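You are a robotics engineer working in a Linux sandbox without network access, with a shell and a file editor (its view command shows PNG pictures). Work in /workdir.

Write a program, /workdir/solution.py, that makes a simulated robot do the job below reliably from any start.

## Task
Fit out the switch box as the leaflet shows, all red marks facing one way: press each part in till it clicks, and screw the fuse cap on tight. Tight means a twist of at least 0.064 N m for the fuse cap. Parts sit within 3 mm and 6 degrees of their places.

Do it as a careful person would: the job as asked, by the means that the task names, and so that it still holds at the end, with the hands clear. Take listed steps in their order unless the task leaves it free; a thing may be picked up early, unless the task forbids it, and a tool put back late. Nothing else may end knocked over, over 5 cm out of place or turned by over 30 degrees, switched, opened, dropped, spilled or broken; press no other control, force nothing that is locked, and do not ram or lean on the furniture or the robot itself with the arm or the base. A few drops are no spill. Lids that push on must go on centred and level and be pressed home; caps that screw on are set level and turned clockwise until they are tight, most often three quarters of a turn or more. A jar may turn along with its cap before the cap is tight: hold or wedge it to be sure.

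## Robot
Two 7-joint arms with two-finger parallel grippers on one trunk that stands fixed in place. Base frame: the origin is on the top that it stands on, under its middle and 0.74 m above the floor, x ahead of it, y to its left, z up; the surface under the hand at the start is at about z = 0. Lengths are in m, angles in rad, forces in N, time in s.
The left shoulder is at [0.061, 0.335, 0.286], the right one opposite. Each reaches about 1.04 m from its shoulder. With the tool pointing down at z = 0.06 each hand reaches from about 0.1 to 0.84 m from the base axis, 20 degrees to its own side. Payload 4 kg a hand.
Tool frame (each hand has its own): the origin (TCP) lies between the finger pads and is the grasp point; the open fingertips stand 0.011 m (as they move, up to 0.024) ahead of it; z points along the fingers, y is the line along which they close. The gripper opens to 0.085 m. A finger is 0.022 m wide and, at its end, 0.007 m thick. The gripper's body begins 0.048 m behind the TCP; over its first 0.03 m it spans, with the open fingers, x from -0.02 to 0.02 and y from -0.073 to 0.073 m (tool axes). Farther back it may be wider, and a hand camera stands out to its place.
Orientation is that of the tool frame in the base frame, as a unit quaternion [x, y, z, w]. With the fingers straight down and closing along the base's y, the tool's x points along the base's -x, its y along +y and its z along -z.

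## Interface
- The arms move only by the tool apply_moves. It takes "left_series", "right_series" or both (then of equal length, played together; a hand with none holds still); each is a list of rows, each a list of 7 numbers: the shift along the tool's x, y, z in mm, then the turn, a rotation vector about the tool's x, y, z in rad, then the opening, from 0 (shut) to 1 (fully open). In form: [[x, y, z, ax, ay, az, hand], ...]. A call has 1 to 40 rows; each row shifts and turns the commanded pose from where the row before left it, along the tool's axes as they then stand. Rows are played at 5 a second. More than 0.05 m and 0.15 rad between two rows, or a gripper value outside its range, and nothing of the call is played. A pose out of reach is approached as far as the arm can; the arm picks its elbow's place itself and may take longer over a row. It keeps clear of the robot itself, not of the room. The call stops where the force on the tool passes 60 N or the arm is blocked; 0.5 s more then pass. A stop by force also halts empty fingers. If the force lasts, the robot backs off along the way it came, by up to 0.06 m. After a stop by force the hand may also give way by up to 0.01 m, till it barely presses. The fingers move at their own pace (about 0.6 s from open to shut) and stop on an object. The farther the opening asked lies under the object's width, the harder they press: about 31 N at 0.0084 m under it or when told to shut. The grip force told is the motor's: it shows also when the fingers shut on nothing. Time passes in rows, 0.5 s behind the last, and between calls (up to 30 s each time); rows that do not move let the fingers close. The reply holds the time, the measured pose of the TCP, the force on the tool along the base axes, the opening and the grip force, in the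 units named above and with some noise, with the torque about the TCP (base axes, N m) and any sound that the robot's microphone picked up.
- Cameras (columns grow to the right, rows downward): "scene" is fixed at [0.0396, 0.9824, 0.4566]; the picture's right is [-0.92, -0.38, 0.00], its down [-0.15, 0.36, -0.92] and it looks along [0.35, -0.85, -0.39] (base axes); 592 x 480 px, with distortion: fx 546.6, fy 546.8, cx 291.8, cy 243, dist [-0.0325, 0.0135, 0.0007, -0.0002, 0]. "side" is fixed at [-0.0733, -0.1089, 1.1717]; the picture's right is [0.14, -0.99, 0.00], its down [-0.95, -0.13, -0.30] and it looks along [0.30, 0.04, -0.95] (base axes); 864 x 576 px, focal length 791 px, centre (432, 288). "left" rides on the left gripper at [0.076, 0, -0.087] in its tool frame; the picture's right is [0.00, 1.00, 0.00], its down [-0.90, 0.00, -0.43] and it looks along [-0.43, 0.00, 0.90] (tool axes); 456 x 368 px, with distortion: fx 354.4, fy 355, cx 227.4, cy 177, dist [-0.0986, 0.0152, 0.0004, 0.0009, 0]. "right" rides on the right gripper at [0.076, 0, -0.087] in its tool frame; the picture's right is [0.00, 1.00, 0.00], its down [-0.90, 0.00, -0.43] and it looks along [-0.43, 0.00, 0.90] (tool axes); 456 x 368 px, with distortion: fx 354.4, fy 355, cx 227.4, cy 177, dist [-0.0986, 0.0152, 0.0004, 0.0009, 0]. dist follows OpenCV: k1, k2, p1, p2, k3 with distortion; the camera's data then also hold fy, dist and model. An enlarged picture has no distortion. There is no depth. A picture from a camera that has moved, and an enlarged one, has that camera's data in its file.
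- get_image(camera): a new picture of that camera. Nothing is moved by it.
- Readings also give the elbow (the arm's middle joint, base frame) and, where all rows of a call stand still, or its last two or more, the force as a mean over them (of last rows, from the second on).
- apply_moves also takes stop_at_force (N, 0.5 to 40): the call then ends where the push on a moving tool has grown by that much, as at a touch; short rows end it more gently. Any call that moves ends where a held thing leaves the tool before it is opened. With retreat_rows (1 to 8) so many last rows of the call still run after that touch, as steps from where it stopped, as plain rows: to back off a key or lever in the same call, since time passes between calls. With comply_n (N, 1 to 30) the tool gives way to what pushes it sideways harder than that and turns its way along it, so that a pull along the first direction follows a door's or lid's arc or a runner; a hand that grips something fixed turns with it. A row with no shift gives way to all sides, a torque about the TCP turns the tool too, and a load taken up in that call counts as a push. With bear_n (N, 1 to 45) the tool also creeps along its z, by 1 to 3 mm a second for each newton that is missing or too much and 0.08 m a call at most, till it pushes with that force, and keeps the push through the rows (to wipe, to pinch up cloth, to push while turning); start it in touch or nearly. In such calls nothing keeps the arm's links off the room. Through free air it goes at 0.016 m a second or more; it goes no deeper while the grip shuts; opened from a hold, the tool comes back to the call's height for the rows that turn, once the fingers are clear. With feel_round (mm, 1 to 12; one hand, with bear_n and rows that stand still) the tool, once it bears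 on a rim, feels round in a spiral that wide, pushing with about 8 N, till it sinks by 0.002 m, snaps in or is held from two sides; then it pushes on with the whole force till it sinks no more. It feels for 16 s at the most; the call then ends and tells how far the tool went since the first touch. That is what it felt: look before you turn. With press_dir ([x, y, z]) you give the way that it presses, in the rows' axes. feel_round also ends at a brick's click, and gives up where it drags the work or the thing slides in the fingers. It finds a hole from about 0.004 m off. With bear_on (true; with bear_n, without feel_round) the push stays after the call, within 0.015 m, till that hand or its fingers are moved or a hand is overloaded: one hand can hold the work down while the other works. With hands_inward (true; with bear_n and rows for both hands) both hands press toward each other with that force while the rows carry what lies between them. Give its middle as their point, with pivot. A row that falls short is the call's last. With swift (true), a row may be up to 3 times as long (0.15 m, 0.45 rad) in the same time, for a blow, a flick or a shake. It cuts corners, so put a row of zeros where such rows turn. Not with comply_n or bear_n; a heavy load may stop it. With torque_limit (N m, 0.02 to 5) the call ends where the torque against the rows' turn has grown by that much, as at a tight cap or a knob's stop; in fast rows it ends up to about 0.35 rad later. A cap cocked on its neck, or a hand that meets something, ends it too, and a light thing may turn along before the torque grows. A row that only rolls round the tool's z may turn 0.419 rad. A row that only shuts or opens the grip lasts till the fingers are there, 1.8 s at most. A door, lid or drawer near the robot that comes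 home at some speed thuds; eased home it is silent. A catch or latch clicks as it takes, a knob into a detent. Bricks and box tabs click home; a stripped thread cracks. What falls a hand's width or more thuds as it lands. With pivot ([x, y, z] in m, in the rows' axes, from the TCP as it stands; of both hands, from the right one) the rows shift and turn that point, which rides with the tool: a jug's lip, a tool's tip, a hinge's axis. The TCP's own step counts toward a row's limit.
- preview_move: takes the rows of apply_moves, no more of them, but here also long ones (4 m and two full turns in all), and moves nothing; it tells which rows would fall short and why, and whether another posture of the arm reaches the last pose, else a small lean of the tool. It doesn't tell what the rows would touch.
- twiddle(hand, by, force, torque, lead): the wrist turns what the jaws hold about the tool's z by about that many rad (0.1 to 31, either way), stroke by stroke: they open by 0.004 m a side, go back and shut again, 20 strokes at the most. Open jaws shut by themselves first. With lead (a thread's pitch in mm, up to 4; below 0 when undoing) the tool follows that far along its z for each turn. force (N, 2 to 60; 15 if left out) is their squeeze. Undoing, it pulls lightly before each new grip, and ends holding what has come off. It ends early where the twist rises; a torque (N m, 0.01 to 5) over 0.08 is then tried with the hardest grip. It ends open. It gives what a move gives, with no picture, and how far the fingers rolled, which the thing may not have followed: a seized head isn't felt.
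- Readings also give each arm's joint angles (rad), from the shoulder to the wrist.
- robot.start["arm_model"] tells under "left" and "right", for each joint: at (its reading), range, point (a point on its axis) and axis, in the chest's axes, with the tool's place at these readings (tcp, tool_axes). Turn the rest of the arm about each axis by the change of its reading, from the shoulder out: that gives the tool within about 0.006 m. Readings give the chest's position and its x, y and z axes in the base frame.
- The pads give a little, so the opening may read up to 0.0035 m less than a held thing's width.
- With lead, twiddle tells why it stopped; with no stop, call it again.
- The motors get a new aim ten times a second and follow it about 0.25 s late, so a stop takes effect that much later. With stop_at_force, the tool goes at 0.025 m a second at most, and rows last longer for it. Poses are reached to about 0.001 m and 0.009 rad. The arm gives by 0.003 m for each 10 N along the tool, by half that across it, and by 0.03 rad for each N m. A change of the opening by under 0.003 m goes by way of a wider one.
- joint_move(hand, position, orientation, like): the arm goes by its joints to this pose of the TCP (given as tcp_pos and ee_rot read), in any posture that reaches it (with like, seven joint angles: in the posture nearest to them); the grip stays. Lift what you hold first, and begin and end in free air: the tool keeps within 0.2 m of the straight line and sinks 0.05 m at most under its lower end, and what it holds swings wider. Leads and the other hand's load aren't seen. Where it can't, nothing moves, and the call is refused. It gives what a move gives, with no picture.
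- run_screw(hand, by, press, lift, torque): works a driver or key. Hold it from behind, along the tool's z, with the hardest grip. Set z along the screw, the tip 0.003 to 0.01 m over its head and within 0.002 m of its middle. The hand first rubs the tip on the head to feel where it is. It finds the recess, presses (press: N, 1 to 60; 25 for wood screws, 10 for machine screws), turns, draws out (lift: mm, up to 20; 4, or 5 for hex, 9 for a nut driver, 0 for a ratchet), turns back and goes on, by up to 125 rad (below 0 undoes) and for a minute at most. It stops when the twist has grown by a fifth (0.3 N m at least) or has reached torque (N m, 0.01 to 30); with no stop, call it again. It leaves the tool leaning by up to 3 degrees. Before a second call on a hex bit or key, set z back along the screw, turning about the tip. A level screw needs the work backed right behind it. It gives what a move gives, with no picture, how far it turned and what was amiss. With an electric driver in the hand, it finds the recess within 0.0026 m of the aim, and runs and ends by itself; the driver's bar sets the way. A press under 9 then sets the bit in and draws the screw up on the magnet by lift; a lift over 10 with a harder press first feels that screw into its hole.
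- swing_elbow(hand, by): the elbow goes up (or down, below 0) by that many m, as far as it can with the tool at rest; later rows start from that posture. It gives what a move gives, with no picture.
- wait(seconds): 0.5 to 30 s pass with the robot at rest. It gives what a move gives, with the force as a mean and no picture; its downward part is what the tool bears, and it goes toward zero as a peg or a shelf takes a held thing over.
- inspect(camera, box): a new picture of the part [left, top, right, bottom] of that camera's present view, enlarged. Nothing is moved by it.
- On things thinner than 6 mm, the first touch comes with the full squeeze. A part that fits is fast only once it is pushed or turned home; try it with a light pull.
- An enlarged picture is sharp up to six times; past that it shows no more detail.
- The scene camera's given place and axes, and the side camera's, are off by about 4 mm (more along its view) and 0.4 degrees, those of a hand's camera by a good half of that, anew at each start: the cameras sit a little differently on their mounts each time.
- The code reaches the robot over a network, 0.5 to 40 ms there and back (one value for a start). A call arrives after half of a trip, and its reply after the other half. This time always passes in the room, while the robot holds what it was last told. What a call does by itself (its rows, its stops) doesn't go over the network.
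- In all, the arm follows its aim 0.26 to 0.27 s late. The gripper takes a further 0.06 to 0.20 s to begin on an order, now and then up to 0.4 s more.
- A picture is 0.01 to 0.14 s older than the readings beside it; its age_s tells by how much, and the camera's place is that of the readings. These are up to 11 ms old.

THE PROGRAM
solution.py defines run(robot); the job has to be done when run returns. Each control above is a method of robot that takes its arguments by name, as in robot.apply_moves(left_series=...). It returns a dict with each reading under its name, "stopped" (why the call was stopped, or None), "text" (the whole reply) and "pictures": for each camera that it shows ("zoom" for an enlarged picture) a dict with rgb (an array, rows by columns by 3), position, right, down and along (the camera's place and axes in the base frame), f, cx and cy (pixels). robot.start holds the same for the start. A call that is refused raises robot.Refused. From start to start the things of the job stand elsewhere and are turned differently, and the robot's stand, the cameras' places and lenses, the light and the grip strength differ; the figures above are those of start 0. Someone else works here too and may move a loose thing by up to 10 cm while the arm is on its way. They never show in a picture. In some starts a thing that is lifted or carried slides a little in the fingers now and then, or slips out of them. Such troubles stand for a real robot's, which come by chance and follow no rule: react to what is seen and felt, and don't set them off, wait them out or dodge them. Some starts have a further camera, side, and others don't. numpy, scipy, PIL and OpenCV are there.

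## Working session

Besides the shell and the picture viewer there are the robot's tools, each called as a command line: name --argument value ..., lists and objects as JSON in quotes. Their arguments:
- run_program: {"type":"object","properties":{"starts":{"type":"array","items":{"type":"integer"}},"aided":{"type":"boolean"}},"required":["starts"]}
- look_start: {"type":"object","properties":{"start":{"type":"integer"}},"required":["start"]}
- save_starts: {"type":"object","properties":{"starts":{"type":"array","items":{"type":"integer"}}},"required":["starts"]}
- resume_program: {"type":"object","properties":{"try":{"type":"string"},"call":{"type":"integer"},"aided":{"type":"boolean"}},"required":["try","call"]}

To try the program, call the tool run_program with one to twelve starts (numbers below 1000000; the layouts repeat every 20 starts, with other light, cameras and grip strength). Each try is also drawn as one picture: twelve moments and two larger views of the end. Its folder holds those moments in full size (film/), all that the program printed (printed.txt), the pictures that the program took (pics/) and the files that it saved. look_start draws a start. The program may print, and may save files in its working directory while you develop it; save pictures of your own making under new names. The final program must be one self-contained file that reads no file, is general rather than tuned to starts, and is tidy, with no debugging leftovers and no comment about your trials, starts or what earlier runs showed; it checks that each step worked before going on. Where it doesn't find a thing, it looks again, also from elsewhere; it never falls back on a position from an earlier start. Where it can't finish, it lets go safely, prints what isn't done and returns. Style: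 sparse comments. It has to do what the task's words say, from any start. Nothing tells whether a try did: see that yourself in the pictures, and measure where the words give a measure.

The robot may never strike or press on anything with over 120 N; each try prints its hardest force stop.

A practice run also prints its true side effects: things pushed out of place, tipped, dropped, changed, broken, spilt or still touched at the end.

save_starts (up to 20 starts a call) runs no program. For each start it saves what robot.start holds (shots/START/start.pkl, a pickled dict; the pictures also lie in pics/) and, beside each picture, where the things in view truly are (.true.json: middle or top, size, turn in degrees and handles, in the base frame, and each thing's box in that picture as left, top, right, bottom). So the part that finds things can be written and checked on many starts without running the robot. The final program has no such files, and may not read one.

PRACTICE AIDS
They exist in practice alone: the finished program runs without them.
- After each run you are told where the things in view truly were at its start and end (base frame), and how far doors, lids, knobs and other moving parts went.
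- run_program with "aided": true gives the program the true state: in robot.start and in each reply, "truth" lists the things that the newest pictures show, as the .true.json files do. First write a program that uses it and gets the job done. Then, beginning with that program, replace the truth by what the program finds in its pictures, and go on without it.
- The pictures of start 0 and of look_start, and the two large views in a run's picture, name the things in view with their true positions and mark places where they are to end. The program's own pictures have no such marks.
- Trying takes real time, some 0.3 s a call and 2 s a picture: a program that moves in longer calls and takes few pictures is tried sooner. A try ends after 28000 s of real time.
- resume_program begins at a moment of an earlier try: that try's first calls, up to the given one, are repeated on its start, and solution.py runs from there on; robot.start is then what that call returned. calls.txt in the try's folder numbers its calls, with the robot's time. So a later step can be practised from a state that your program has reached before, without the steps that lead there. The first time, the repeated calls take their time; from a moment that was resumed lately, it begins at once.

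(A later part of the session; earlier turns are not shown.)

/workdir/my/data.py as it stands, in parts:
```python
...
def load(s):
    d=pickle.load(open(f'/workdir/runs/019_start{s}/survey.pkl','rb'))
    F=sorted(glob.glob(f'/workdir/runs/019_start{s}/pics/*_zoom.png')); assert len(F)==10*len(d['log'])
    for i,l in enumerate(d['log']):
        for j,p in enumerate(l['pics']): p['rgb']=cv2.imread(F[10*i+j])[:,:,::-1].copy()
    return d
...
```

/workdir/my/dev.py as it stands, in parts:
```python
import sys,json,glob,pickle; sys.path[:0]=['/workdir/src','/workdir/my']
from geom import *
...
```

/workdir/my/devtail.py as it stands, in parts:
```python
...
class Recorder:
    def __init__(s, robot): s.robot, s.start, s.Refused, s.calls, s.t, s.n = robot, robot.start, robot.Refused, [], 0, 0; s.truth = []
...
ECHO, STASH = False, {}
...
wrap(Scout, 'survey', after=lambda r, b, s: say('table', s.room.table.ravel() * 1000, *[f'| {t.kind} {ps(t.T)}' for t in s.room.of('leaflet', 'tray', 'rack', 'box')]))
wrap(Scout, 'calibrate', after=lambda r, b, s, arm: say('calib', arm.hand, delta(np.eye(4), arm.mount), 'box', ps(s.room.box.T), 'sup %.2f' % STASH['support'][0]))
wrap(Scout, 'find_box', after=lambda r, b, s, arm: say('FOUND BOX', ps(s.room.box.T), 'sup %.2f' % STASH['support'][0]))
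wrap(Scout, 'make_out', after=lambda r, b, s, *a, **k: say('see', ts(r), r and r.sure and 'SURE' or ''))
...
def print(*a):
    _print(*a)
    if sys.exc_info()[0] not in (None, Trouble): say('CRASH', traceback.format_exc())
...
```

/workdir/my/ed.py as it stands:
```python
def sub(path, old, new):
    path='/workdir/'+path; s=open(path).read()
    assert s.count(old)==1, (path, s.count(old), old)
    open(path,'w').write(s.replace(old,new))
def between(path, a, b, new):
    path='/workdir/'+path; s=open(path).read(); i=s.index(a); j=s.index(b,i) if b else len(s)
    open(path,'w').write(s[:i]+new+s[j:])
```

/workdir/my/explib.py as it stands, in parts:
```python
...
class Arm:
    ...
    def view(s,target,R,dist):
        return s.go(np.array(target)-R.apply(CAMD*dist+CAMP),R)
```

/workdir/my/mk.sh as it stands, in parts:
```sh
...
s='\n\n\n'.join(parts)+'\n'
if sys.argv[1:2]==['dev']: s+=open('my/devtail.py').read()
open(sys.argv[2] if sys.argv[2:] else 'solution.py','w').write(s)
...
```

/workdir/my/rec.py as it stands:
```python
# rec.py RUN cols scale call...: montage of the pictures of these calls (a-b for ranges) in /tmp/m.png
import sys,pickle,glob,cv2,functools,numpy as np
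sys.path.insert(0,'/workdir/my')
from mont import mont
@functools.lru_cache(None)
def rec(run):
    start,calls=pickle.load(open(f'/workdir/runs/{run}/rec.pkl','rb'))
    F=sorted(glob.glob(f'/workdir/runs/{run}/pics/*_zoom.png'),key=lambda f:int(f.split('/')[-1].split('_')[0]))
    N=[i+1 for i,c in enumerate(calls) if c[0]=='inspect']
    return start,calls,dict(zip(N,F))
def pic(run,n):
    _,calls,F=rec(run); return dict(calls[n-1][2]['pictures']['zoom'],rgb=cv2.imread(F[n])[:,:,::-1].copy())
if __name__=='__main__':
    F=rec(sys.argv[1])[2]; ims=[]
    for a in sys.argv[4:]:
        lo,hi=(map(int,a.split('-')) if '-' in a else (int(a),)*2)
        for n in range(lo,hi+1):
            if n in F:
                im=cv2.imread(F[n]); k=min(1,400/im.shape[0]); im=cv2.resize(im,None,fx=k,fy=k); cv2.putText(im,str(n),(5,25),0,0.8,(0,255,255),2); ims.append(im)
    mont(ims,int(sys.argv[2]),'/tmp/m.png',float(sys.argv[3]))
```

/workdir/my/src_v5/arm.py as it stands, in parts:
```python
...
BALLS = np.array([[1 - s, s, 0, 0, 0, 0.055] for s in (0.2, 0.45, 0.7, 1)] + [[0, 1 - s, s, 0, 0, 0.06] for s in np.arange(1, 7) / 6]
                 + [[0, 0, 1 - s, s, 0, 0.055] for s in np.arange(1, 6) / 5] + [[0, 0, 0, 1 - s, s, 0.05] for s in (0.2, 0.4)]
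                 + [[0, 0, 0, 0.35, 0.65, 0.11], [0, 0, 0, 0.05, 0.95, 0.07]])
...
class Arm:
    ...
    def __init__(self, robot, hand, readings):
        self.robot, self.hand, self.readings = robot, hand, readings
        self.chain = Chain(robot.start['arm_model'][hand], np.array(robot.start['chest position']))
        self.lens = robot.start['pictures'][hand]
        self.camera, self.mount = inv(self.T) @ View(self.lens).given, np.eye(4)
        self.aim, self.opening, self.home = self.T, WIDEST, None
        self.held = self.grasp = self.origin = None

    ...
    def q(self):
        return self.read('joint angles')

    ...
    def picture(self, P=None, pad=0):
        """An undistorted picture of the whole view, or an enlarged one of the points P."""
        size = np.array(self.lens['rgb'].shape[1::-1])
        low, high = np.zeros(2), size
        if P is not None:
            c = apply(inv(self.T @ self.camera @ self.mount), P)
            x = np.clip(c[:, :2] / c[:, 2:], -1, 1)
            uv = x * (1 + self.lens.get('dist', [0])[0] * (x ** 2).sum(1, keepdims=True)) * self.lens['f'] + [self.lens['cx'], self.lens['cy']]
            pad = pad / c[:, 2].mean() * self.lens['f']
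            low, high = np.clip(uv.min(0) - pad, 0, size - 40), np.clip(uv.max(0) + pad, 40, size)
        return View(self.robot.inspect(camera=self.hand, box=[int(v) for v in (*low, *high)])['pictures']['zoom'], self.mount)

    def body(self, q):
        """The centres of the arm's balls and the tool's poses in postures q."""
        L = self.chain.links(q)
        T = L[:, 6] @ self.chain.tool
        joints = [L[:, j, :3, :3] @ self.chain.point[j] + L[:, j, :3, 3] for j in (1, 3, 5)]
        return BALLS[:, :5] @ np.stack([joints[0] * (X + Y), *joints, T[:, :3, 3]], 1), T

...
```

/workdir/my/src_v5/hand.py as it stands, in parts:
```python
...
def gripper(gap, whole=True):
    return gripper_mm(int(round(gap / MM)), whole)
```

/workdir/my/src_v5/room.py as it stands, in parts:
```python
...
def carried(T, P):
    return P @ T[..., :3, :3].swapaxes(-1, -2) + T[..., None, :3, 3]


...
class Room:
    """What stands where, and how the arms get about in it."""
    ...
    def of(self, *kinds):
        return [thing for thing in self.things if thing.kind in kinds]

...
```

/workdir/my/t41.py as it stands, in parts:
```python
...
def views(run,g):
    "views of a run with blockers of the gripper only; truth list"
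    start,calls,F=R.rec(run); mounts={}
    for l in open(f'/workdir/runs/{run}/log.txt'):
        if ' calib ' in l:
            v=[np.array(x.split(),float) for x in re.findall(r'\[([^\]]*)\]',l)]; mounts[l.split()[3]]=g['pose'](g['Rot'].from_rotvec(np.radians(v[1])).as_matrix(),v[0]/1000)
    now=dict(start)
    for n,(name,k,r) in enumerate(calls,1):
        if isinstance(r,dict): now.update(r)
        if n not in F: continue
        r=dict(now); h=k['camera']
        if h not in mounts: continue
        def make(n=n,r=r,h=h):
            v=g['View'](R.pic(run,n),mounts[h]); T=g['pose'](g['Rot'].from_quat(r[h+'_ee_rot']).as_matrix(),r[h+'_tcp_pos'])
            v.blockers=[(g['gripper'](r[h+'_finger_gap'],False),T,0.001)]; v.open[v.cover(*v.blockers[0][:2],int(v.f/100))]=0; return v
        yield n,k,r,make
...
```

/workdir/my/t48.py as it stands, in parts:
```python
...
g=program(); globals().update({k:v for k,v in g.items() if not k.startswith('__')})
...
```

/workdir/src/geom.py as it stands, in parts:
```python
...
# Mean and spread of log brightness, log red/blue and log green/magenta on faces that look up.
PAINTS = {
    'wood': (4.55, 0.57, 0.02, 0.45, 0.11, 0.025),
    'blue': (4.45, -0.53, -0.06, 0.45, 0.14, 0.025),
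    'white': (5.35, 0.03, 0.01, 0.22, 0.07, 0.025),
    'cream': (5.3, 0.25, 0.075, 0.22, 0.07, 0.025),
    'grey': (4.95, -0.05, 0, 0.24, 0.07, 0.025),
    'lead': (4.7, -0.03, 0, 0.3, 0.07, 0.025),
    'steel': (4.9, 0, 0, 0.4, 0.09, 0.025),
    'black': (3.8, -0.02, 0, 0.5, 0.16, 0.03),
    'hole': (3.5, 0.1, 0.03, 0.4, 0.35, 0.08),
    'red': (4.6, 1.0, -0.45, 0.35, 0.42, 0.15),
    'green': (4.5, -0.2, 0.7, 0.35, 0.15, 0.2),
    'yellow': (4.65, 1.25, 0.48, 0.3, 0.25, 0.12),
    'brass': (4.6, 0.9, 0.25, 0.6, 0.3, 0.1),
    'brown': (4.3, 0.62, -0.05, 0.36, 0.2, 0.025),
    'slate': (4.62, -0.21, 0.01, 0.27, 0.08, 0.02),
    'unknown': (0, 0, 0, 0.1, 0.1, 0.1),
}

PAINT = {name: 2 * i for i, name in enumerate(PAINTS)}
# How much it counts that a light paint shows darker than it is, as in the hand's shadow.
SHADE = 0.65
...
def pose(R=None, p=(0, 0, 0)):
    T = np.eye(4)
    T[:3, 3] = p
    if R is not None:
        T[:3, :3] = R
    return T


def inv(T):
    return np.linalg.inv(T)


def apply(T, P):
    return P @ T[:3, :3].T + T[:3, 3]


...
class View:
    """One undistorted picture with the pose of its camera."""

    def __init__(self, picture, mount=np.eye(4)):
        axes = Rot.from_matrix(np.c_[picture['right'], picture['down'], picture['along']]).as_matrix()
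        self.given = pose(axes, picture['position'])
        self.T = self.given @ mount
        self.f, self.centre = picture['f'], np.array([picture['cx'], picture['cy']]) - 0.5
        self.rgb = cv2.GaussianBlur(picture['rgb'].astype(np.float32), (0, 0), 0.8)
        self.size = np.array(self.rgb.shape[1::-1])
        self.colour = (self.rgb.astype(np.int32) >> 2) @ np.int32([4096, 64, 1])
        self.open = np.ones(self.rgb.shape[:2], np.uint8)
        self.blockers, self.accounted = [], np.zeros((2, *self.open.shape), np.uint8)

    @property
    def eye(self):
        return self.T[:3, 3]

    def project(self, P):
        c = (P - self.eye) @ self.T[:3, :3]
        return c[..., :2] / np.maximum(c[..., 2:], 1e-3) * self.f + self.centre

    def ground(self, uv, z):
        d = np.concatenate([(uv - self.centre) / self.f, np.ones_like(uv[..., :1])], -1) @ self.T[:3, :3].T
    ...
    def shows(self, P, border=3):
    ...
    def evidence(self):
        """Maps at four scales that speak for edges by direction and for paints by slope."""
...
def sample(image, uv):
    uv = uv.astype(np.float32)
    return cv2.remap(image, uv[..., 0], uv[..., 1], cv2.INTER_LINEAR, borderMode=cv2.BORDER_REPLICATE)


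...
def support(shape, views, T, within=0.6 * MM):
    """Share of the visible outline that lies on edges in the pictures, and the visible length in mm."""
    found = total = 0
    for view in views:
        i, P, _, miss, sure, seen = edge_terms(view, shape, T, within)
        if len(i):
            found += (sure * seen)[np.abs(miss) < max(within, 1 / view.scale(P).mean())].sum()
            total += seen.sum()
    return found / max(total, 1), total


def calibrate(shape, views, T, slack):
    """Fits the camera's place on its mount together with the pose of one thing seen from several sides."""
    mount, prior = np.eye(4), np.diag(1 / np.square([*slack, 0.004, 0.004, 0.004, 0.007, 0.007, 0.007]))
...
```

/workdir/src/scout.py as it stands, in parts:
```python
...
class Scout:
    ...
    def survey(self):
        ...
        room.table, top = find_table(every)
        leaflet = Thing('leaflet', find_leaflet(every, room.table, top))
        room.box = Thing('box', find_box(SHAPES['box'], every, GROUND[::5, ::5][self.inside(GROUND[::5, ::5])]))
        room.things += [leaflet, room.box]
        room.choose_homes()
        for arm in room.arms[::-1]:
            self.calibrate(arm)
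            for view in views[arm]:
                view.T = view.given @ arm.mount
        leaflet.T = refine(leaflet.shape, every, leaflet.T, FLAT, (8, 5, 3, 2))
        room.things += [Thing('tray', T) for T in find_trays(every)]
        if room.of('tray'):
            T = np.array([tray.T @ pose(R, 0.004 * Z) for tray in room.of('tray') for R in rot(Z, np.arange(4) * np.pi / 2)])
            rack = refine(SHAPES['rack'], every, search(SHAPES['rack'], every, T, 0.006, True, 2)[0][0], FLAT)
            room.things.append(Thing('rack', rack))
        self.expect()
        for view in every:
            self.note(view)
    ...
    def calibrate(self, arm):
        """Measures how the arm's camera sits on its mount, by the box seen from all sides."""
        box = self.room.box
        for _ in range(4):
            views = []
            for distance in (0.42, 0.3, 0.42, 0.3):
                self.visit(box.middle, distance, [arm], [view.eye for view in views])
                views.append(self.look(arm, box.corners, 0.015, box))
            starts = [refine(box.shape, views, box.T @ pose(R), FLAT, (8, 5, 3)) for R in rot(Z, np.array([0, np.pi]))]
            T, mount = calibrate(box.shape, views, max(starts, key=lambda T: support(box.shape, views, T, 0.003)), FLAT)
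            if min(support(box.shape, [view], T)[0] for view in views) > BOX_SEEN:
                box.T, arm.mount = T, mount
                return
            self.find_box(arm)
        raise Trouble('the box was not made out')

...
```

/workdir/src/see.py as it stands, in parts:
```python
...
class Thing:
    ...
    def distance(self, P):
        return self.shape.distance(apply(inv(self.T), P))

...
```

```bash
cd /workdir && cp -r src my/src_v6 && cd my && python3 - <<'E'
from ed import *
between('src/geom.py', "PAINTS = {", "PAINT = {", """PAINTS = {
    'wood': (4.58, 0.51, 0.012, 0.45, 0.11, 0.025),
    'blue': (4.45, -0.55, -0.06, 0.45, 0.14, 0.025),
    'white': (5.3, 0.03, 0.01, 0.22, 0.06, 0.025),
    'cream': (5.25, 0.24, 0.07, 0.22, 0.06, 0.025),
    'grey': (4.93, -0.05, -0.01, 0.24, 0.06, 0.025),
    'lead': (4.68, -0.05, -0.01, 0.3, 0.06, 0.025),
    'steel': (4.9, -0.01, 0, 0.4, 0.09, 0.025),
    'black': (3.8, -0.02, -0.01, 0.5, 0.16, 0.03),
    'hole': (3.6, 0.1, 0.03, 0.4, 0.35, 0.08),
    'red': (4.55, 1.0, -0.47, 0.35, 0.42, 0.15),
    'green': (4.5, -0.2, 0.72, 0.35, 0.15, 0.2),
    'yellow': (4.68, 1.22, 0.46, 0.3, 0.25, 0.12),
    'brass': (4.55, 0.92, 0.27, 0.6, 0.3, 0.1),
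    'brown': (4.3, 0.58, -0.05, 0.36, 0.2, 0.025),
    'slate': (4.57, -0.17, 0.01, 0.27, 0.08, 0.02),
    'unknown': (0, 0, 0, 0.1, 0.1, 0.1),
}
# The colour of the box's top, by which the cameras are balanced.
BOX_COLOUR = (81, 90, 98)
""")
between('src/geom.py', "    def __init__(self, picture, mount=np.eye(4)):", "    @property\n    def eye", '''    def __init__(self, picture, mount=np.eye(4), gain=np.ones(3)):
        axes = Rot.from_matrix(np.c_[picture['right'], picture['down'], picture['along']]).as_matrix()
        self.given, self.raw = pose(axes, picture['position']), picture['rgb']
        self.f, self.centre = picture['f'], np.array([picture['cx'], picture['cy']]) - 0.5
        self.size = np.array(self.raw.shape[1::-1])
        self.open = np.ones(self.raw.shape[:2], np.uint8)
        self.blockers, self.accounted = [], np.zeros((2, *self.open.shape), np.uint8)
        self.correct(mount, gain)

    def correct(self, mount, gain):
        """Allows for the camera's place on its mount and for its colour cast."""
        self.T = self.given @ mount
        self.rgb = cv2.GaussianBlur(np.minimum(self.raw * gain, 255 * min(*gain, 1)).astype(np.float32), (0, 0), 0.8)
        self.colour = (self.rgb.astype(np.int32) >> 2) @ np.int32([4096, 64, 1])
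        View.evidence.cache_clear()

''')
sub('src/geom.py', '''    for view in views:
        view.T = view.given @ mount
    return T, mount
''', '''    for view in views:
        view.T = view.given @ mount
    return T, mount


def top_colour(shape, views, T):
    """The colour in which the pictures show the plain top of the shape."""
    P = apply(T, shape.spot[(shape.normal[:, 2] > 0.9) & (shape.paint == PAINT[shape.solids[0][1]])])
    return np.median(np.concatenate([sample(view.raw, view.project(P[view.shows(P)])[None])[0] for view in views]), axis=0)
''')
sub('src/arm.py', "self.camera, self.mount = inv(self.T) @ View(self.lens).given, np.eye(4)", "self.camera, self.mount, self.gain = inv(self.T) @ View(self.lens).given, np.eye(4), np.ones(3)")
sub('src/arm.py', "['pictures']['zoom'], self.mount)", "['pictures']['zoom'], self.mount, self.gain)")
sub('src/scout.py', "                view.T = view.given @ arm.mount\n", "                view.correct(arm.mount, arm.gain)\n")
sub('src/scout.py', '''"""Measures how the arm's camera sits on its mount, by the box seen from all sides."""''', '''"""Measures how the arm's camera sits on its mount and how it shows colours, by the box seen from all sides."""''')
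sub('src/scout.py', "box.T, arm.mount = T, mount\n", "box.T, arm.mount, arm.gain = T, mount, BOX_COLOUR / top_colour(box.shape, views, T)\n")
sub('my/devtail.py', "'sup %.2f' % STASH['support'][0]))\nwrap(Scout, 'find_box'", "'sup %.2f' % STASH['support'][0], 'gain', *arm.gain.round(3)))\nwrap(Scout, 'find_box'")
E
cat t48.py | head -30; python3 -c "
import pickle; g=pickle.load(open('/workdir/my/gains.pkl','rb'))
for k,v in g.items(): print(k, v.round(2))"
```

```text
# paints after white balance
import sys,glob,os,collections
from t41 import *
g=program(); globals().update({k:v for k,v in g.items() if not k.startswith('__')})
name=lambda t:KIND.get(t['name'],t['name'].replace(' module',''))
tone=lambda rgb: np.log(rgb+12)@np.float32([[1/3,1,-.5],[1/3,0,1],[1/3,-1,-.5]])
old=pickle.load(open('tones.pkl','rb')); D=collections.defaultdict(list); names={v:k for k,v in PAINT.items()}; gains={}
for run in sorted(os.path.basename(d) for d in glob.glob('/workdir/runs/02[7-8]*')):
    gain=gains[run]={h:np.array([81,90,98])/np.median([x[4] for x in old if x[:3]==(run,h,'box')],0) for h in ('left','right')}
    for n,k,r,make in views(run,g):
        if n>420 or n<42 or n%2: continue
        v=make(); G=gain[k['camera']]; rgb=np.minimum(v.rgb*G,min(255,255*G.min())); things=[]
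        for t in r.get('truth',[]):
            kind=name(t)
            if kind=='blue parts tray': kind='tray'
            if kind not in SHAPES or t['tilt']>1: continue
            sh=SHAPES[kind]; Rm=rot(Z,np.radians(t['yaw'])); things.append((kind,sh,pose(Rm,np.array(t['centre'])-Rm@sh.middle)))
        v.blockers+=[(sh,T,0.001) for kind,sh,T in things]; B=list(v.blockers)
        for j,(kind,sh,T) in enumerate(things):
            if kind in('leaflet','tray') or kind!='box' and T[2,3]>0.02 or v.scale(apply(T,sh.middle))<1800 and kind not in('box','frame'): continue
            v.blockers=B[:j+1]+B[j+2:]
            i,area=sh.spots_seen(apply(inv(T),v.eye)); P=apply(T,sh.spot[i]); ok=v.shows(P); i=i[ok]
            uv=v.project(P[ok]).round().astype(int); c=tone(rgb[uv[:,1],uv[:,0]]); key=sh.paint[i]+(sh.normal[i,2]<0.5)
            for q in np.unique(key):
                a=c[key==q]; D[names[q//2*2],q%2,kind].append(a[np.random.permutation(len(a))[:10]])
        if k['box'][2]-k['box'][0]>400:
            ok=v.open>0
            for kind,sh,T in things:
                if kind!='tray': ok&=~v.cover(sh,T,6)
            c=tone(rgb[ok][::97]); P=v.ground(np.argwhere(ok)[::97,::-1].astype(float),0); c=c[(P[:,0]>0.1)&(P[:,0]<0.5)&(np.abs(P[:,1])<0.42)]Traceback (most recent call last):
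  File "<string>", line 3, in <module>
    for k,v in g.items(): print(k, v.round(2))
                                   ^^^^^^^
AttributeError: 'dict' object has no attribute 'round'
```

```bash
cd /workdir/my && export OMP_NUM_THREADS=1 OPENBLAS_NUM_THREADS=1 && python3 - <<'E'
from ed import *
sub('my/t41.py', "    now=dict(start)\n", """            if ' gain ' in l: gains[l.split()[3]]=np.array(l.split()[-3:],float)
    now=dict(start)
""")
sub('my/t41.py', "mounts={}\n", "mounts={}; gains=pickle.load(open('/workdir/my/gains.pkl','rb')).get(run,{})\n")
sub('my/t41.py', "R.pic(run,n),mounts[h])", "R.pic(run,n),mounts[h],gains[h])")
E
(python3 t41.py 028_start61 028_start70 028_start71 028_start72 028_start73 028_start74 > /tmp/a.txt &
python3 t41.py 028_start65 028_start75 028_start76 028_start77 028_start78 028_start79 > /tmp/b.txt; wait)
cat /tmp/a.txt /tmp/b.txt | wc -l; grep '<<<' /tmp/a.txt /tmp/b.txt | cut -d: -f2- | head -50; cat /tmp/a.txt /tmp/b.txt | python3 -c "
import sys,re,collections,numpy as np
D=collections.defaultdict(list)
for l in sys.stdin:
    m=re.match(r'(\d+) \d+ (.*?) fit ([\d.]+)',l); D[m[2]].append(float(m[3]))
for k,v in D.items(): print(k,len(v),np.percentile(v,[0,10,50]).round(2))"
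```

```text
338
knob 25 [0.78 0.86 0.93]
fuse holder 38 [0.5  0.71 0.85]
narrow switch 67 [0.65 0.86 0.91]
two-pin socket 37 [0.65 0.88 0.94]
pilot lamp 27 [0.75 0.78 0.89]
fan regulator 33 [0.89 0.94 0.96]
adaptor 28 [0.71 0.81 0.86]
three-pin socket 33 [0.77 0.88 0.93]
fuse cap 25 [0.83 0.84 0.88]
wide switch 25 [0.75 0.89 0.92]
```

```bash
cd /workdir && grep -n -A45 "== fuse cap" runs/028_start78/log.txt | cut -c1-330 | head -70; echo; grep -A25 "== fuse cap" runs/028_start70/log.txt | cut -c1-400 | tail -16
```

```text
359: 531  973.6 == fuse cap
360- 531  973.6 plan direct None
361- 531  973.6 plan STAGE right cost 0.2 lean 0 goal [ 400. -200.    0.]
362- 534  983.0 see fuse cap mid [ 198.8 -628.1   14. ] yaw 8.9 tilt 0.0 fit 0.92 v1 SURE
363- 534  983.0 examined fuse cap -> [-0.1  0.2 -0. ] [-0.  -0.  -0.4]
364- 538  988.5    apply r {'stop_at_force': 5} [ 199.2 -627.7   36.7] F [0.2, 0.3, 0.0] gap 0.042 
365- 540  991.2 pick True gap 21.0
366- 540  991.2 PUT fuse cap [ 400. -200.    0.] yaw 45.0 tilt 0.0
367- 543 1002.8    apply r {'stop_at_force': 2.5} [ 399.9 -199.7   32.5] F [-1.1, 0.5, 0.5] gap 0.021 stopped in row 24 (right hand): the force on the tool changed by as much as was asked; the commanded pose now lies on the row's line, as far along as the tool got
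368: 546 1006.8 == fuse cap
369- 546 1006.8 plan direct left cost 0.4 lean 0 goal [ 179.1 -306.7   58.8]
370- 551 1018.3 see fuse cap mid [ 399.8 -199.1   10. ] yaw 13.2 tilt 0.0 fit 0.89 v1 SURE
371- 551 1018.3 examined fuse cap -> [0.7 0.5 0.1] [ 0.3 -0.   0.4]
372- 555 1024.0    apply l {'stop_at_force': 5} [ 400.1 -199.1   32.6] F [0.0, 0.7, -0.8] gap 0.0419 
373- 557 1026.7 pick True gap 21.1
374- 559 1029.6 box [0.7 0.5 0. ] [ 0. -0.  0.] sup 0.70 3758
375- 561 1030.9 box [-0.   0.2  0.1] [ 0.   0.  -0.1] sup 0.80 2634
376- 562 1032.0 over [ 0.3  0.4 16.1] [-0.1  0.1  0.1] true [-0.8 -2.1  6. ] t0
377- 563 1033.5    apply l {'stop_at_force': 3} [ 180.3 -306.1  101.3] F [-0.1, -0.1, -0.6] gap 0.0211 
378- 564 1036.9    apply l {'bear_n': 7} [ 179.4 -306.2   89.5] F [-1.2, 1.8, 6.7] gap 0.0211 
379- 564 1036.9 in True False [-0.5  0.3 -2. ] [-0.2  0.3  0.1]
380- 565 1038.3    apply l {'bear_n': 4, 'torque_limit': 0.15} [ 179.4 -306.1   89.3] F [-0.1, -1.6, 3.8] gap 0.0211 left hand out of reach, approached as far as the arm can: row 3 (row 3: the arm would meet the robot's body; short by 0.0 m and 0.017 rad)
381- 567 1039.3 REFUSED joint_move it found no way there; nothing moved
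382- 567 1039.3 TROUBLE joint_move refused: it found no way there; nothing moved
383- 568 1041.4    apply l  [ 178.5 -305.3  139.5] F [0.0, -0.5, 0.7] gap 0.0297 left hand out of reach, approached as far as the arm can: row 2 (row 2: the arm would meet the other arm; short by 0.006 m and 0.0 rad)
384: 568 1041.4 == fuse cap
385- 571 1050.4 visit right [ 472. -584.    0.] 0.34
386- 573 1050.4 see fuse cap mid [ 471.  -663.7   16.1] yaw 96.1 tilt 98.0 fit 0.34 v1 
387- 574 1054.8 visit right [440. -72.   0.] 0.34
388- 576 1058.0 visit right [572. 132.   0.] 0.34
389- 578 1058.0 see fuse cap mid [472.9   8.9   3.5] yaw -65.1 tilt 74.7 fit 0.25 v1 
390- 579 1058.0 see fuse cap mid [688.6  93.7  13.2] yaw -1.4 tilt 74.7 fit 0.29 v1 
391- 580 1058.0 see fuse cap mid [483.7 109.9  -2.1] yaw 153.5 tilt 106.5 fit 0.16 v1 
392- 581 1058.0 see fuse cap mid [658.4  69.1  10. ] yaw -29.0 tilt 0.0 fit 0.02 v1 
393- 582 1064.4 visit right [232. -68.   0.] 0.34
394- 584 1070.0 visit right [  80. -428.    0.] 0.34
395- 586 1070.0 see fuse cap mid [ 170.8 -577.8    8.1] yaw -13.6 tilt 80.6 fit 0.01 v1 
396- 588 1077.7 visit right [572. 156.   0.] 0.34
397- 592 1090.9 visit left [572. 308.   0.] 0.34
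398- 594 1090.9 see fuse cap mid [660.5 280.7  13.7] yaw -65.1 tilt 119.6 fit 0.09 v1 
399- 596 1096.4 visit left [ 236.9 -250.4   66.2] 0.32
400- 597 1096.4 box [-0.2 -0.2 -0. ] [ 0.   0.  -0.4] sup 0.68 4844
401- 598 1096.4 see fuse cap mid [ 178.4 -305.    64. ] yaw -8.5 tilt 0.0 fit 0.88 v1 SURE
402- 599 1096.4 plan direct None
403- 599 1096.4 plan STAGE left cost 0.7 lean 8 goal [ 400. -200.    0.]
404- 603 1109.9 see fuse cap mid [ 177.8 -307.3   64. ] yaw -8.6 tilt 0.0 fit 0.93 v1 SURE
405- 603 1109.9 examined fuse cap -> [-0.2 -2.3  0. ] [ 0.  -0.  -0.1]
406- 607 1115.7    apply l {'stop_at_force': 5} [ 179.5 -306.6   85.6] F [0.1, -0.3, 0.7] gap 0.0418 
407- 609 1117.9 pick True gap 22.2
408- 609 1117.9 PUT fuse cap [ 400. -200.    0.] yaw -90.0 tilt 0.0
409- 611 1124.3    joint l  [ 395.3 -206.5  161.6] F [-9.5, -4.3, -2.4] gap 0.0236 heard: pop
410- 612 1125.8    joint l  [ 404.8 -204.4   82.5] F [-0.8, 0.0, -0.1] gap 0.0116 stopped (left hand): the held thing left the tool; the commanded pose is now the measured one
411- 612 1125.8 TROUBLE the fuse cap slipped out of the fingers
412- 612 1125.8 DOUBT [ 404.  -203.    60.9]
413: 613 1127.0 == fuse cap
414- 615 1129.9 visit left [ 236.7 -250.6   66.1] 0.32
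415- 618 1136.4 visit left [ 236.7 -250.6   36.1] 0.42
416- 619 1136.4 FOUND BOX [ 408.3 -161.2   -0. ] yaw -0.4 tilt 0.0 sup 0.94
417- 619 1136.4 box [179.2  80.4  -0.9] [ 0.   0.  -5.8] sup 0.94 3218
418- 621 1136.4 see fuse cap mid [360.2 -72.8  13.7] yaw 3.9 tilt 70.0 fit 0.22 v1 
419- 622 1136.4 see fuse cap mid [396.6 -63.1  17.2] yaw -19.7 tilt 109.1 fit 0.28 v1 
420- 624 1142.8 visit left [440. -28.   0.] 0.34
421- 626 1144.9 visit left [484. 180.   0.] 0.34
422- 629 1152.3 visit left [ 468. -264.    0.] 0.34
423- 631 1154.8 visit left [ 180. -308.    0.] 0.34
424- 634 1163.5 visit right [ 496. -468.    0.] 0.34
425- 637 1169.9 visit right [484. 188.   0.] 0.34
426- 639 1169.9 see fuse cap mid [477.6  28.6  13.6] yaw -43.3 tilt 70.9 fit 0.26 v1 
427- 640 1169.9 see fuse cap mid [470.9 108.1  -4.5] yaw -60.9 tilt 71.0 fit 0.28 v1 
428- 641 1174.6 visit right [ 408.3 -153.7   65.2] 0.32

 478  841.7    apply r {'bear_n': 7} [308.2  53.4  88.7] F [0.5, 0.6, 6.2] gap 0.0218 
 478  841.7 in True False [ 0.4  0.3 -0.8] [-0.1 -0.2  0. ]
 479  846.4    apply r {'bear_n': 4, 'torque_limit': 0.15} [307.4  51.   88. ] F [-0.6, -0.8, 3.5] gap 0.0218 
 482  881.8    twidd r  [308.   53.3  87.5] F [-0.2, 0.5, 0.9] gap 0.0331 fingers rolled: 6.301 / strokes: 3
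 483  908.4    twidd r  [308.   51.7  87.4] F [0.1, 0.3, 0.2] gap 0.0334 fingers rolled: 3.334 / strokes: 3 / stopped: the twist at the wrist rose to the torque asked for
 487  911.2 seated True [ 0.1 -0.2 -3.9] [ 0.1  0.  -0. ] fit 0.92
 487  911.2 done fuse cap (-62.5, -42, 58) clicks 11
 487  911.2 == adaptor
 487  911.2 plan direct right cost 0.4 lean 0 goal [247.1 -33.   38.4]
 490  920.1 see adaptor mid [ 318.3 -328.1   28. ] yaw -168.2 tilt 0.0 fit 0.85 v1 SURE
 490  920.1 examined adaptor -> [ 0.2 -0.1 -0. ] [-0. -0.  0.]
 494  925.8    apply r {'stop_at_force': 5} [ 317.9 -327.6   53.3] F [0.3, 0.0, 0.3] gap 0.0622 
 496  928.5 pick True gap 41.9
 498  932.7 box [-0.   0.4 -0.1] [0.  0.  0.3] sup 0.71 3945
 500  934.3 box [-0.4 -0.4  0. ] [-0. -0. -0.] sup 0.88 2820
 501  935.4 over [ 0.2  0.  23.2] [-0.2 -0.2  0.1] true [-0.3 -0.1  5.5] t0
```

```bash
cd /workdir; grep -h REFUSED runs/02[2-8]*/log.txt | cut -c1-260
```

```text
1440 3030.3 REFUSED joint_move it found no way there; nothing moved
1889 4078.3 REFUSED joint_move it found no way there; nothing moved
1891 4080.8 REFUSED joint_move it found no way there; nothing moved
 434  828.0 REFUSED joint_move it found no way there; nothing moved
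 452  866.2 REFUSED joint_move it found no way there; nothing moved
 470  905.3 REFUSED joint_move it found no way there; nothing moved
 238  457.2 REFUSED joint_move it found no way there; nothing moved
 309  589.9 REFUSED joint_move it found no way there; nothing moved
 567 1039.3 REFUSED joint_move it found no way there; nothing moved
```

```bash
cd /workdir && python3 - <<'E'
import pickle,glob,numpy as np
for f in sorted(glob.glob('runs/02[2-8]*/rec.pkl')):
    start,calls=pickle.load(open(f,'rb')); now=dict(start); out=[]
    for name,k,r in calls:
        if not isinstance(r,dict): continue
        if name=='twiddle':
            h=k['hand']; out.append(f"{h[0]} by {k['by']:.1f} q {now[h+'_joint angles'][6]:.2f}->{r[h+'_joint angles'][6]:.2f} rolled {r['fingers rolled']} n {r['strokes']} dt {r['t']-now['t']:.0f}")
        if name=='apply_moves' and 'torque_limit' in k:
            h='left' if 'left_series' in k else 'right'; out.append(f"free {now[h+'_joint angles'][6]:.2f}->{r[h+'_joint angles'][6]:.2f}")
        now.update(r)
    if out: print(f[5:16],' | '.join(out))
print(start['arm_model']['left']['range'][6], start['arm_model']['left']['axis'][6])
E
```

```text
022_start40 free 0.03->-2.21 | r by 6.3 q -2.72->-2.37 rolled 6.301 n 3 dt 32 | r by 6.3 q -2.37->-1.85 rolled 3.351 n 3 dt 26
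022_start41 free 0.07->-2.29 | r by 6.3 q -2.69->-2.45 rolled 6.301 n 3 dt 32 | r by 6.3 q -2.45->-1.86 rolled 3.159 n 3 dt 26
022_start43 free 0.06->-2.27 | r by 6.3 q -2.72->-2.44 rolled 6.301 n 3 dt 32 | r by 6.3 q -2.44->-1.84 rolled 3.159 n 3 dt 26
022_start44 free -0.25->2.14 | l by 6.3 q 2.75->2.20 rolled 6.301 n 3 dt 32 | l by 6.3 q 2.20->1.51 rolled 2.88 n 3 dt 26
022_start46 free 0.04->2.23 | l by 6.3 q 2.83->2.20 rolled 6.301 n 3 dt 32 | l by 6.3 q 2.20->1.66 rolled 3.351 n 3 dt 26
022_start47 free -0.24->-2.33 | r by 6.3 q -2.79->-2.40 rolled 6.301 n 3 dt 32 | r by 6.3 q -2.40->-2.02 rolled 3.334 n 3 dt 27
022_start49 free -0.11->-2.22 | r by 6.3 q -2.68->-2.43 rolled 6.301 n 3 dt 32 | r by 6.3 q -2.43->-2.08 rolled 3.159 n 3 dt 26
028_start65 free 0.14->-2.38 | r by 6.3 q -2.84->-2.56 rolled 6.301 n 3 dt 32 | r by 6.3 q -2.56->-1.81 rolled 2.985 n 3 dt 26
028_start70 free 0.06->-2.18 | r by 6.3 q -2.69->-2.37 rolled 6.301 n 3 dt 32 | r by 6.3 q -2.37->-1.85 rolled 3.334 n 3 dt 27
028_start71 free 0.19->-2.21 | r by 6.3 q -2.79->-2.38 rolled 6.301 n 3 dt 32 | r by 6.3 q -2.38->-1.95 rolled 3.334 n 3 dt 26
028_start72 free -0.02->-2.38 | r by 6.3 q -2.80->-2.56 rolled 6.301 n 3 dt 31 | r by 6.3 q -2.56->-2.00 rolled 3.002 n 3 dt 26
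028_start73 free 0.05->-2.13 | r by 6.3 q -2.72->-2.27 rolled 6.301 n 3 dt 32 | r by 6.3 q -2.27->-1.72 rolled 3.054 n 3 dt 26
028_start76 free -0.28->-2.43 | r by 6.3 q -2.84->-2.56 rolled 6.301 n 3 dt 31 | r by 6.3 q -2.56->-0.49 rolled 3.683 n 4 dt 35
028_start77 free 0.17->-2.31 | r by 6.3 q -2.80->-2.48 rolled 6.301 n 3 dt 32 | r by 6.3 q -2.48->-1.87 rolled 3.351 n 3 dt 27
028_start78 free -0.96->-0.44
028_start79 free 0.01->-2.31 | r by 6.3 q -2.77->-2.47 rolled 6.301 n 3 dt 31 | r by 6.3 q -2.47->-1.85 rolled 3.159 n 3 dt 26
[-3.05433, 3.05433] [0.0011, -0.0004, -1.0]
```

```bash
cd /workdir/my && export OMP_NUM_THREADS=1 OPENBLAS_NUM_THREADS=1 && cat > t50.py <<'E'
# distances of own model at refused moves and short rows
import sys,glob,pickle
sys.path.insert(0,'/workdir/src')
from job import *
np.set_printoptions(precision=0,suppress=True,linewidth=200)
class R: pass
def parts(room,arm,q):
    other=room.other(arm); outline=gripper(arm.gap).cloud
    balls,T=arm.body(q); P=np.concatenate([balls[:,5:-2],carried(T,outline)],1); r=np.r_[BALLS[5:-2,5],np.zeros(len(outline))]
    tr=(room.of('trunk')[0].distance(P.reshape(-1,3)).reshape(P.shape[:2])-r)
    there=other.body(other.q[None])[0][0]
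    ot=((np.linalg.norm(P[:,:,None]-there,axis=3)-BALLS[:,5]).min(2)-r)
    ow=((np.linalg.norm(P[:,:,None]-balls[:,None,:8],axis=3)-BALLS[:8,5]).min(2)+(np.arange(len(r))<8)-r)
    return np.c_[tr.min(1),ot.min(1),ow.min(1)]*1000
tight=[]
for f in sorted(glob.glob('/workdir/runs/02[2-8]*/rec.pkl')):
    start,calls=pickle.load(open(f,'rb')); r0=R(); r0.start=start; room=Room(r0); A={a.hand:a for a in room.arms}
    for n,(name,k,r) in enumerate(calls,1):
        if name=='joint_move':
            arm=A[k['hand']]; d=parts(room,arm,np.linspace(arm.q,k['like'],12))
            if isinstance(r,str): print(f[14:25],n,'REFUSED',arm.hand,arm.T[:3,3]*1000,'->',np.array(k['position'])*1000,'from',d[0],'to',d[-1],'min',d.min(0),'dq',np.round(np.subtract(k['like'],arm.q)*100))
            else: tight.append(np.r_[d[0],d[-1],d.min(0)])
        if isinstance(r,dict):
            room.readings.update(r)
            if 'out of reach' in r['text']:
                arm=A['left' if 'left_series' in k else 'right']; l=[l for l in r['text'].split('\n') if 'out of reach' in l][0]
                print(f[14:25],n,'SHORT',arm.hand,arm.T[:3,3]*1000,parts(room,arm,arm.q[None])[0],l[58:170])
t=np.array(tight); print(len(t)); print(np.sort(t,0)[:12])
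E
python3 t50.py
```

```text
022_start42 1440 REFUSED left [ 80.  30. 325.] -> [-106. -243.  220.] from [ 61. 217. 143.] to [ 37.  44. 232.] min [ 37.   5. 143.] dq [ 94.  75.  58. -78.   0.   3. -39.]
022_start42 1889 REFUSED left [ 80.  31. 326.] -> [-118. -231.  220.] from [ 62. 229. 142.] to [ 27.  60. 228.] min [ 27.  34. 142.] dq [  52.   75.   14.  -76.   -0.    1. -100.]
022_start42 1891 REFUSED left [ 81.  31. 326.] -> [-107. -246.  220.] from [ 63. 214. 142.] to [ 36.  44. 233.] min [ 36.  18. 142.] dq [ 52.  77.  16. -81.  -0.   3. -62.]
028_start65 434 REFUSED left [224.  47. 162.] -> [231.  51. 171.] from [ 52. 108. 137.] to [ 77. 116. 135.] min [ 52. 108. 135.] dq [   1.   -3.    4.    2.    0.   -1. -311.]
028_start65 452 REFUSED left [223.  41. 157.] -> [231.  51. 169.] from [ 69. 103. 139.] to [ 58. 116. 135.] min [ 58. 103. 135.] dq [ -5.  -5.  -3.   3.   2.   1. 315.]
028_start65 470 REFUSED left [227.  43. 160.] -> [231.  51. 170.] from [ 54. 104. 139.] to [ 77. 115. 135.] min [ 54. 104. 135.] dq [   1.   -4.    3.    3.   -0.   -2. -313.]
028_start73 238 REFUSED right [387. 361. 150.] -> [222. -77. 326.] from [135.  74. 179.] to [192. 288. 142.] min [135.  74. 142.] dq [-39. -93.  -6.  29. 125. 192. -56.]
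028_start76 161 SHORT right [147. 301. 163.] [170.  12. 243.]  row 5 (row 5: the arm would meet the other arm; short by 0.005 m and 0.0 rad)
028_start78 309 REFUSED right [ 411. -128.  157.] -> [511.  38. 339.] from [223. 246. 185.] to [252. 169. 111.] min [223. 169. 111.] dq [   5.  -51.    1.   57.   99. -152.  -33.]
028_start78 565 SHORT left [ 179. -306.   89.] [158.  10. 238.] row 3 (row 3: the arm would meet the robot's body; short by 0.0 m and 0.017 rad)
028_start78 567 REFUSED left [ 179. -305.   87.] -> [ 179. -306.   89.] from [159.  10. 237.] to [147.   9. 237.] min [147.   9. 237.] dq [  5.  -1.  13.   0. -11.  -0.   5.]
028_start78 568 SHORT left [ 178. -305.  140.] [120.   5. 242.] row 2 (row 2: the arm would meet the other arm; short by 0.006 m and 0.0 rad)
4851
[[ 21. -19.  38.  11.  11.  39.  11. -19.  37.]
 [ 22. -17.  38.  14.  11.  40.  14. -17.  38.]
 [ 23. -17.  39.  14.  11.  40.  14. -17.  38.]
 [ 23. -16.  39.  14.  12.  40.  14. -16.  39.]
 [ 24. -14.  40.  15.  12.  40.  15. -14.  39.]
 [ 26. -10.  40.  16.  12.  40.  16. -10.  39.]
 [ 26.  -0.  40.  16.  12.  40.  16.  -0.  40.]
 [ 26.   1.  40.  18.  12.  40.  18.   1.  40.]
 [ 27.   5.  40.  21.  12.  40.  19.   5.  40.]
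 [ 27.   7.  40.  22.  12.  40.  20.   7.  40.]
 [ 28.  10.  40.  22.  12.  40.  20.   7.  40.]
 [ 28.  11.  40.  23.  12.  40.  20.   9.  40.]]
```

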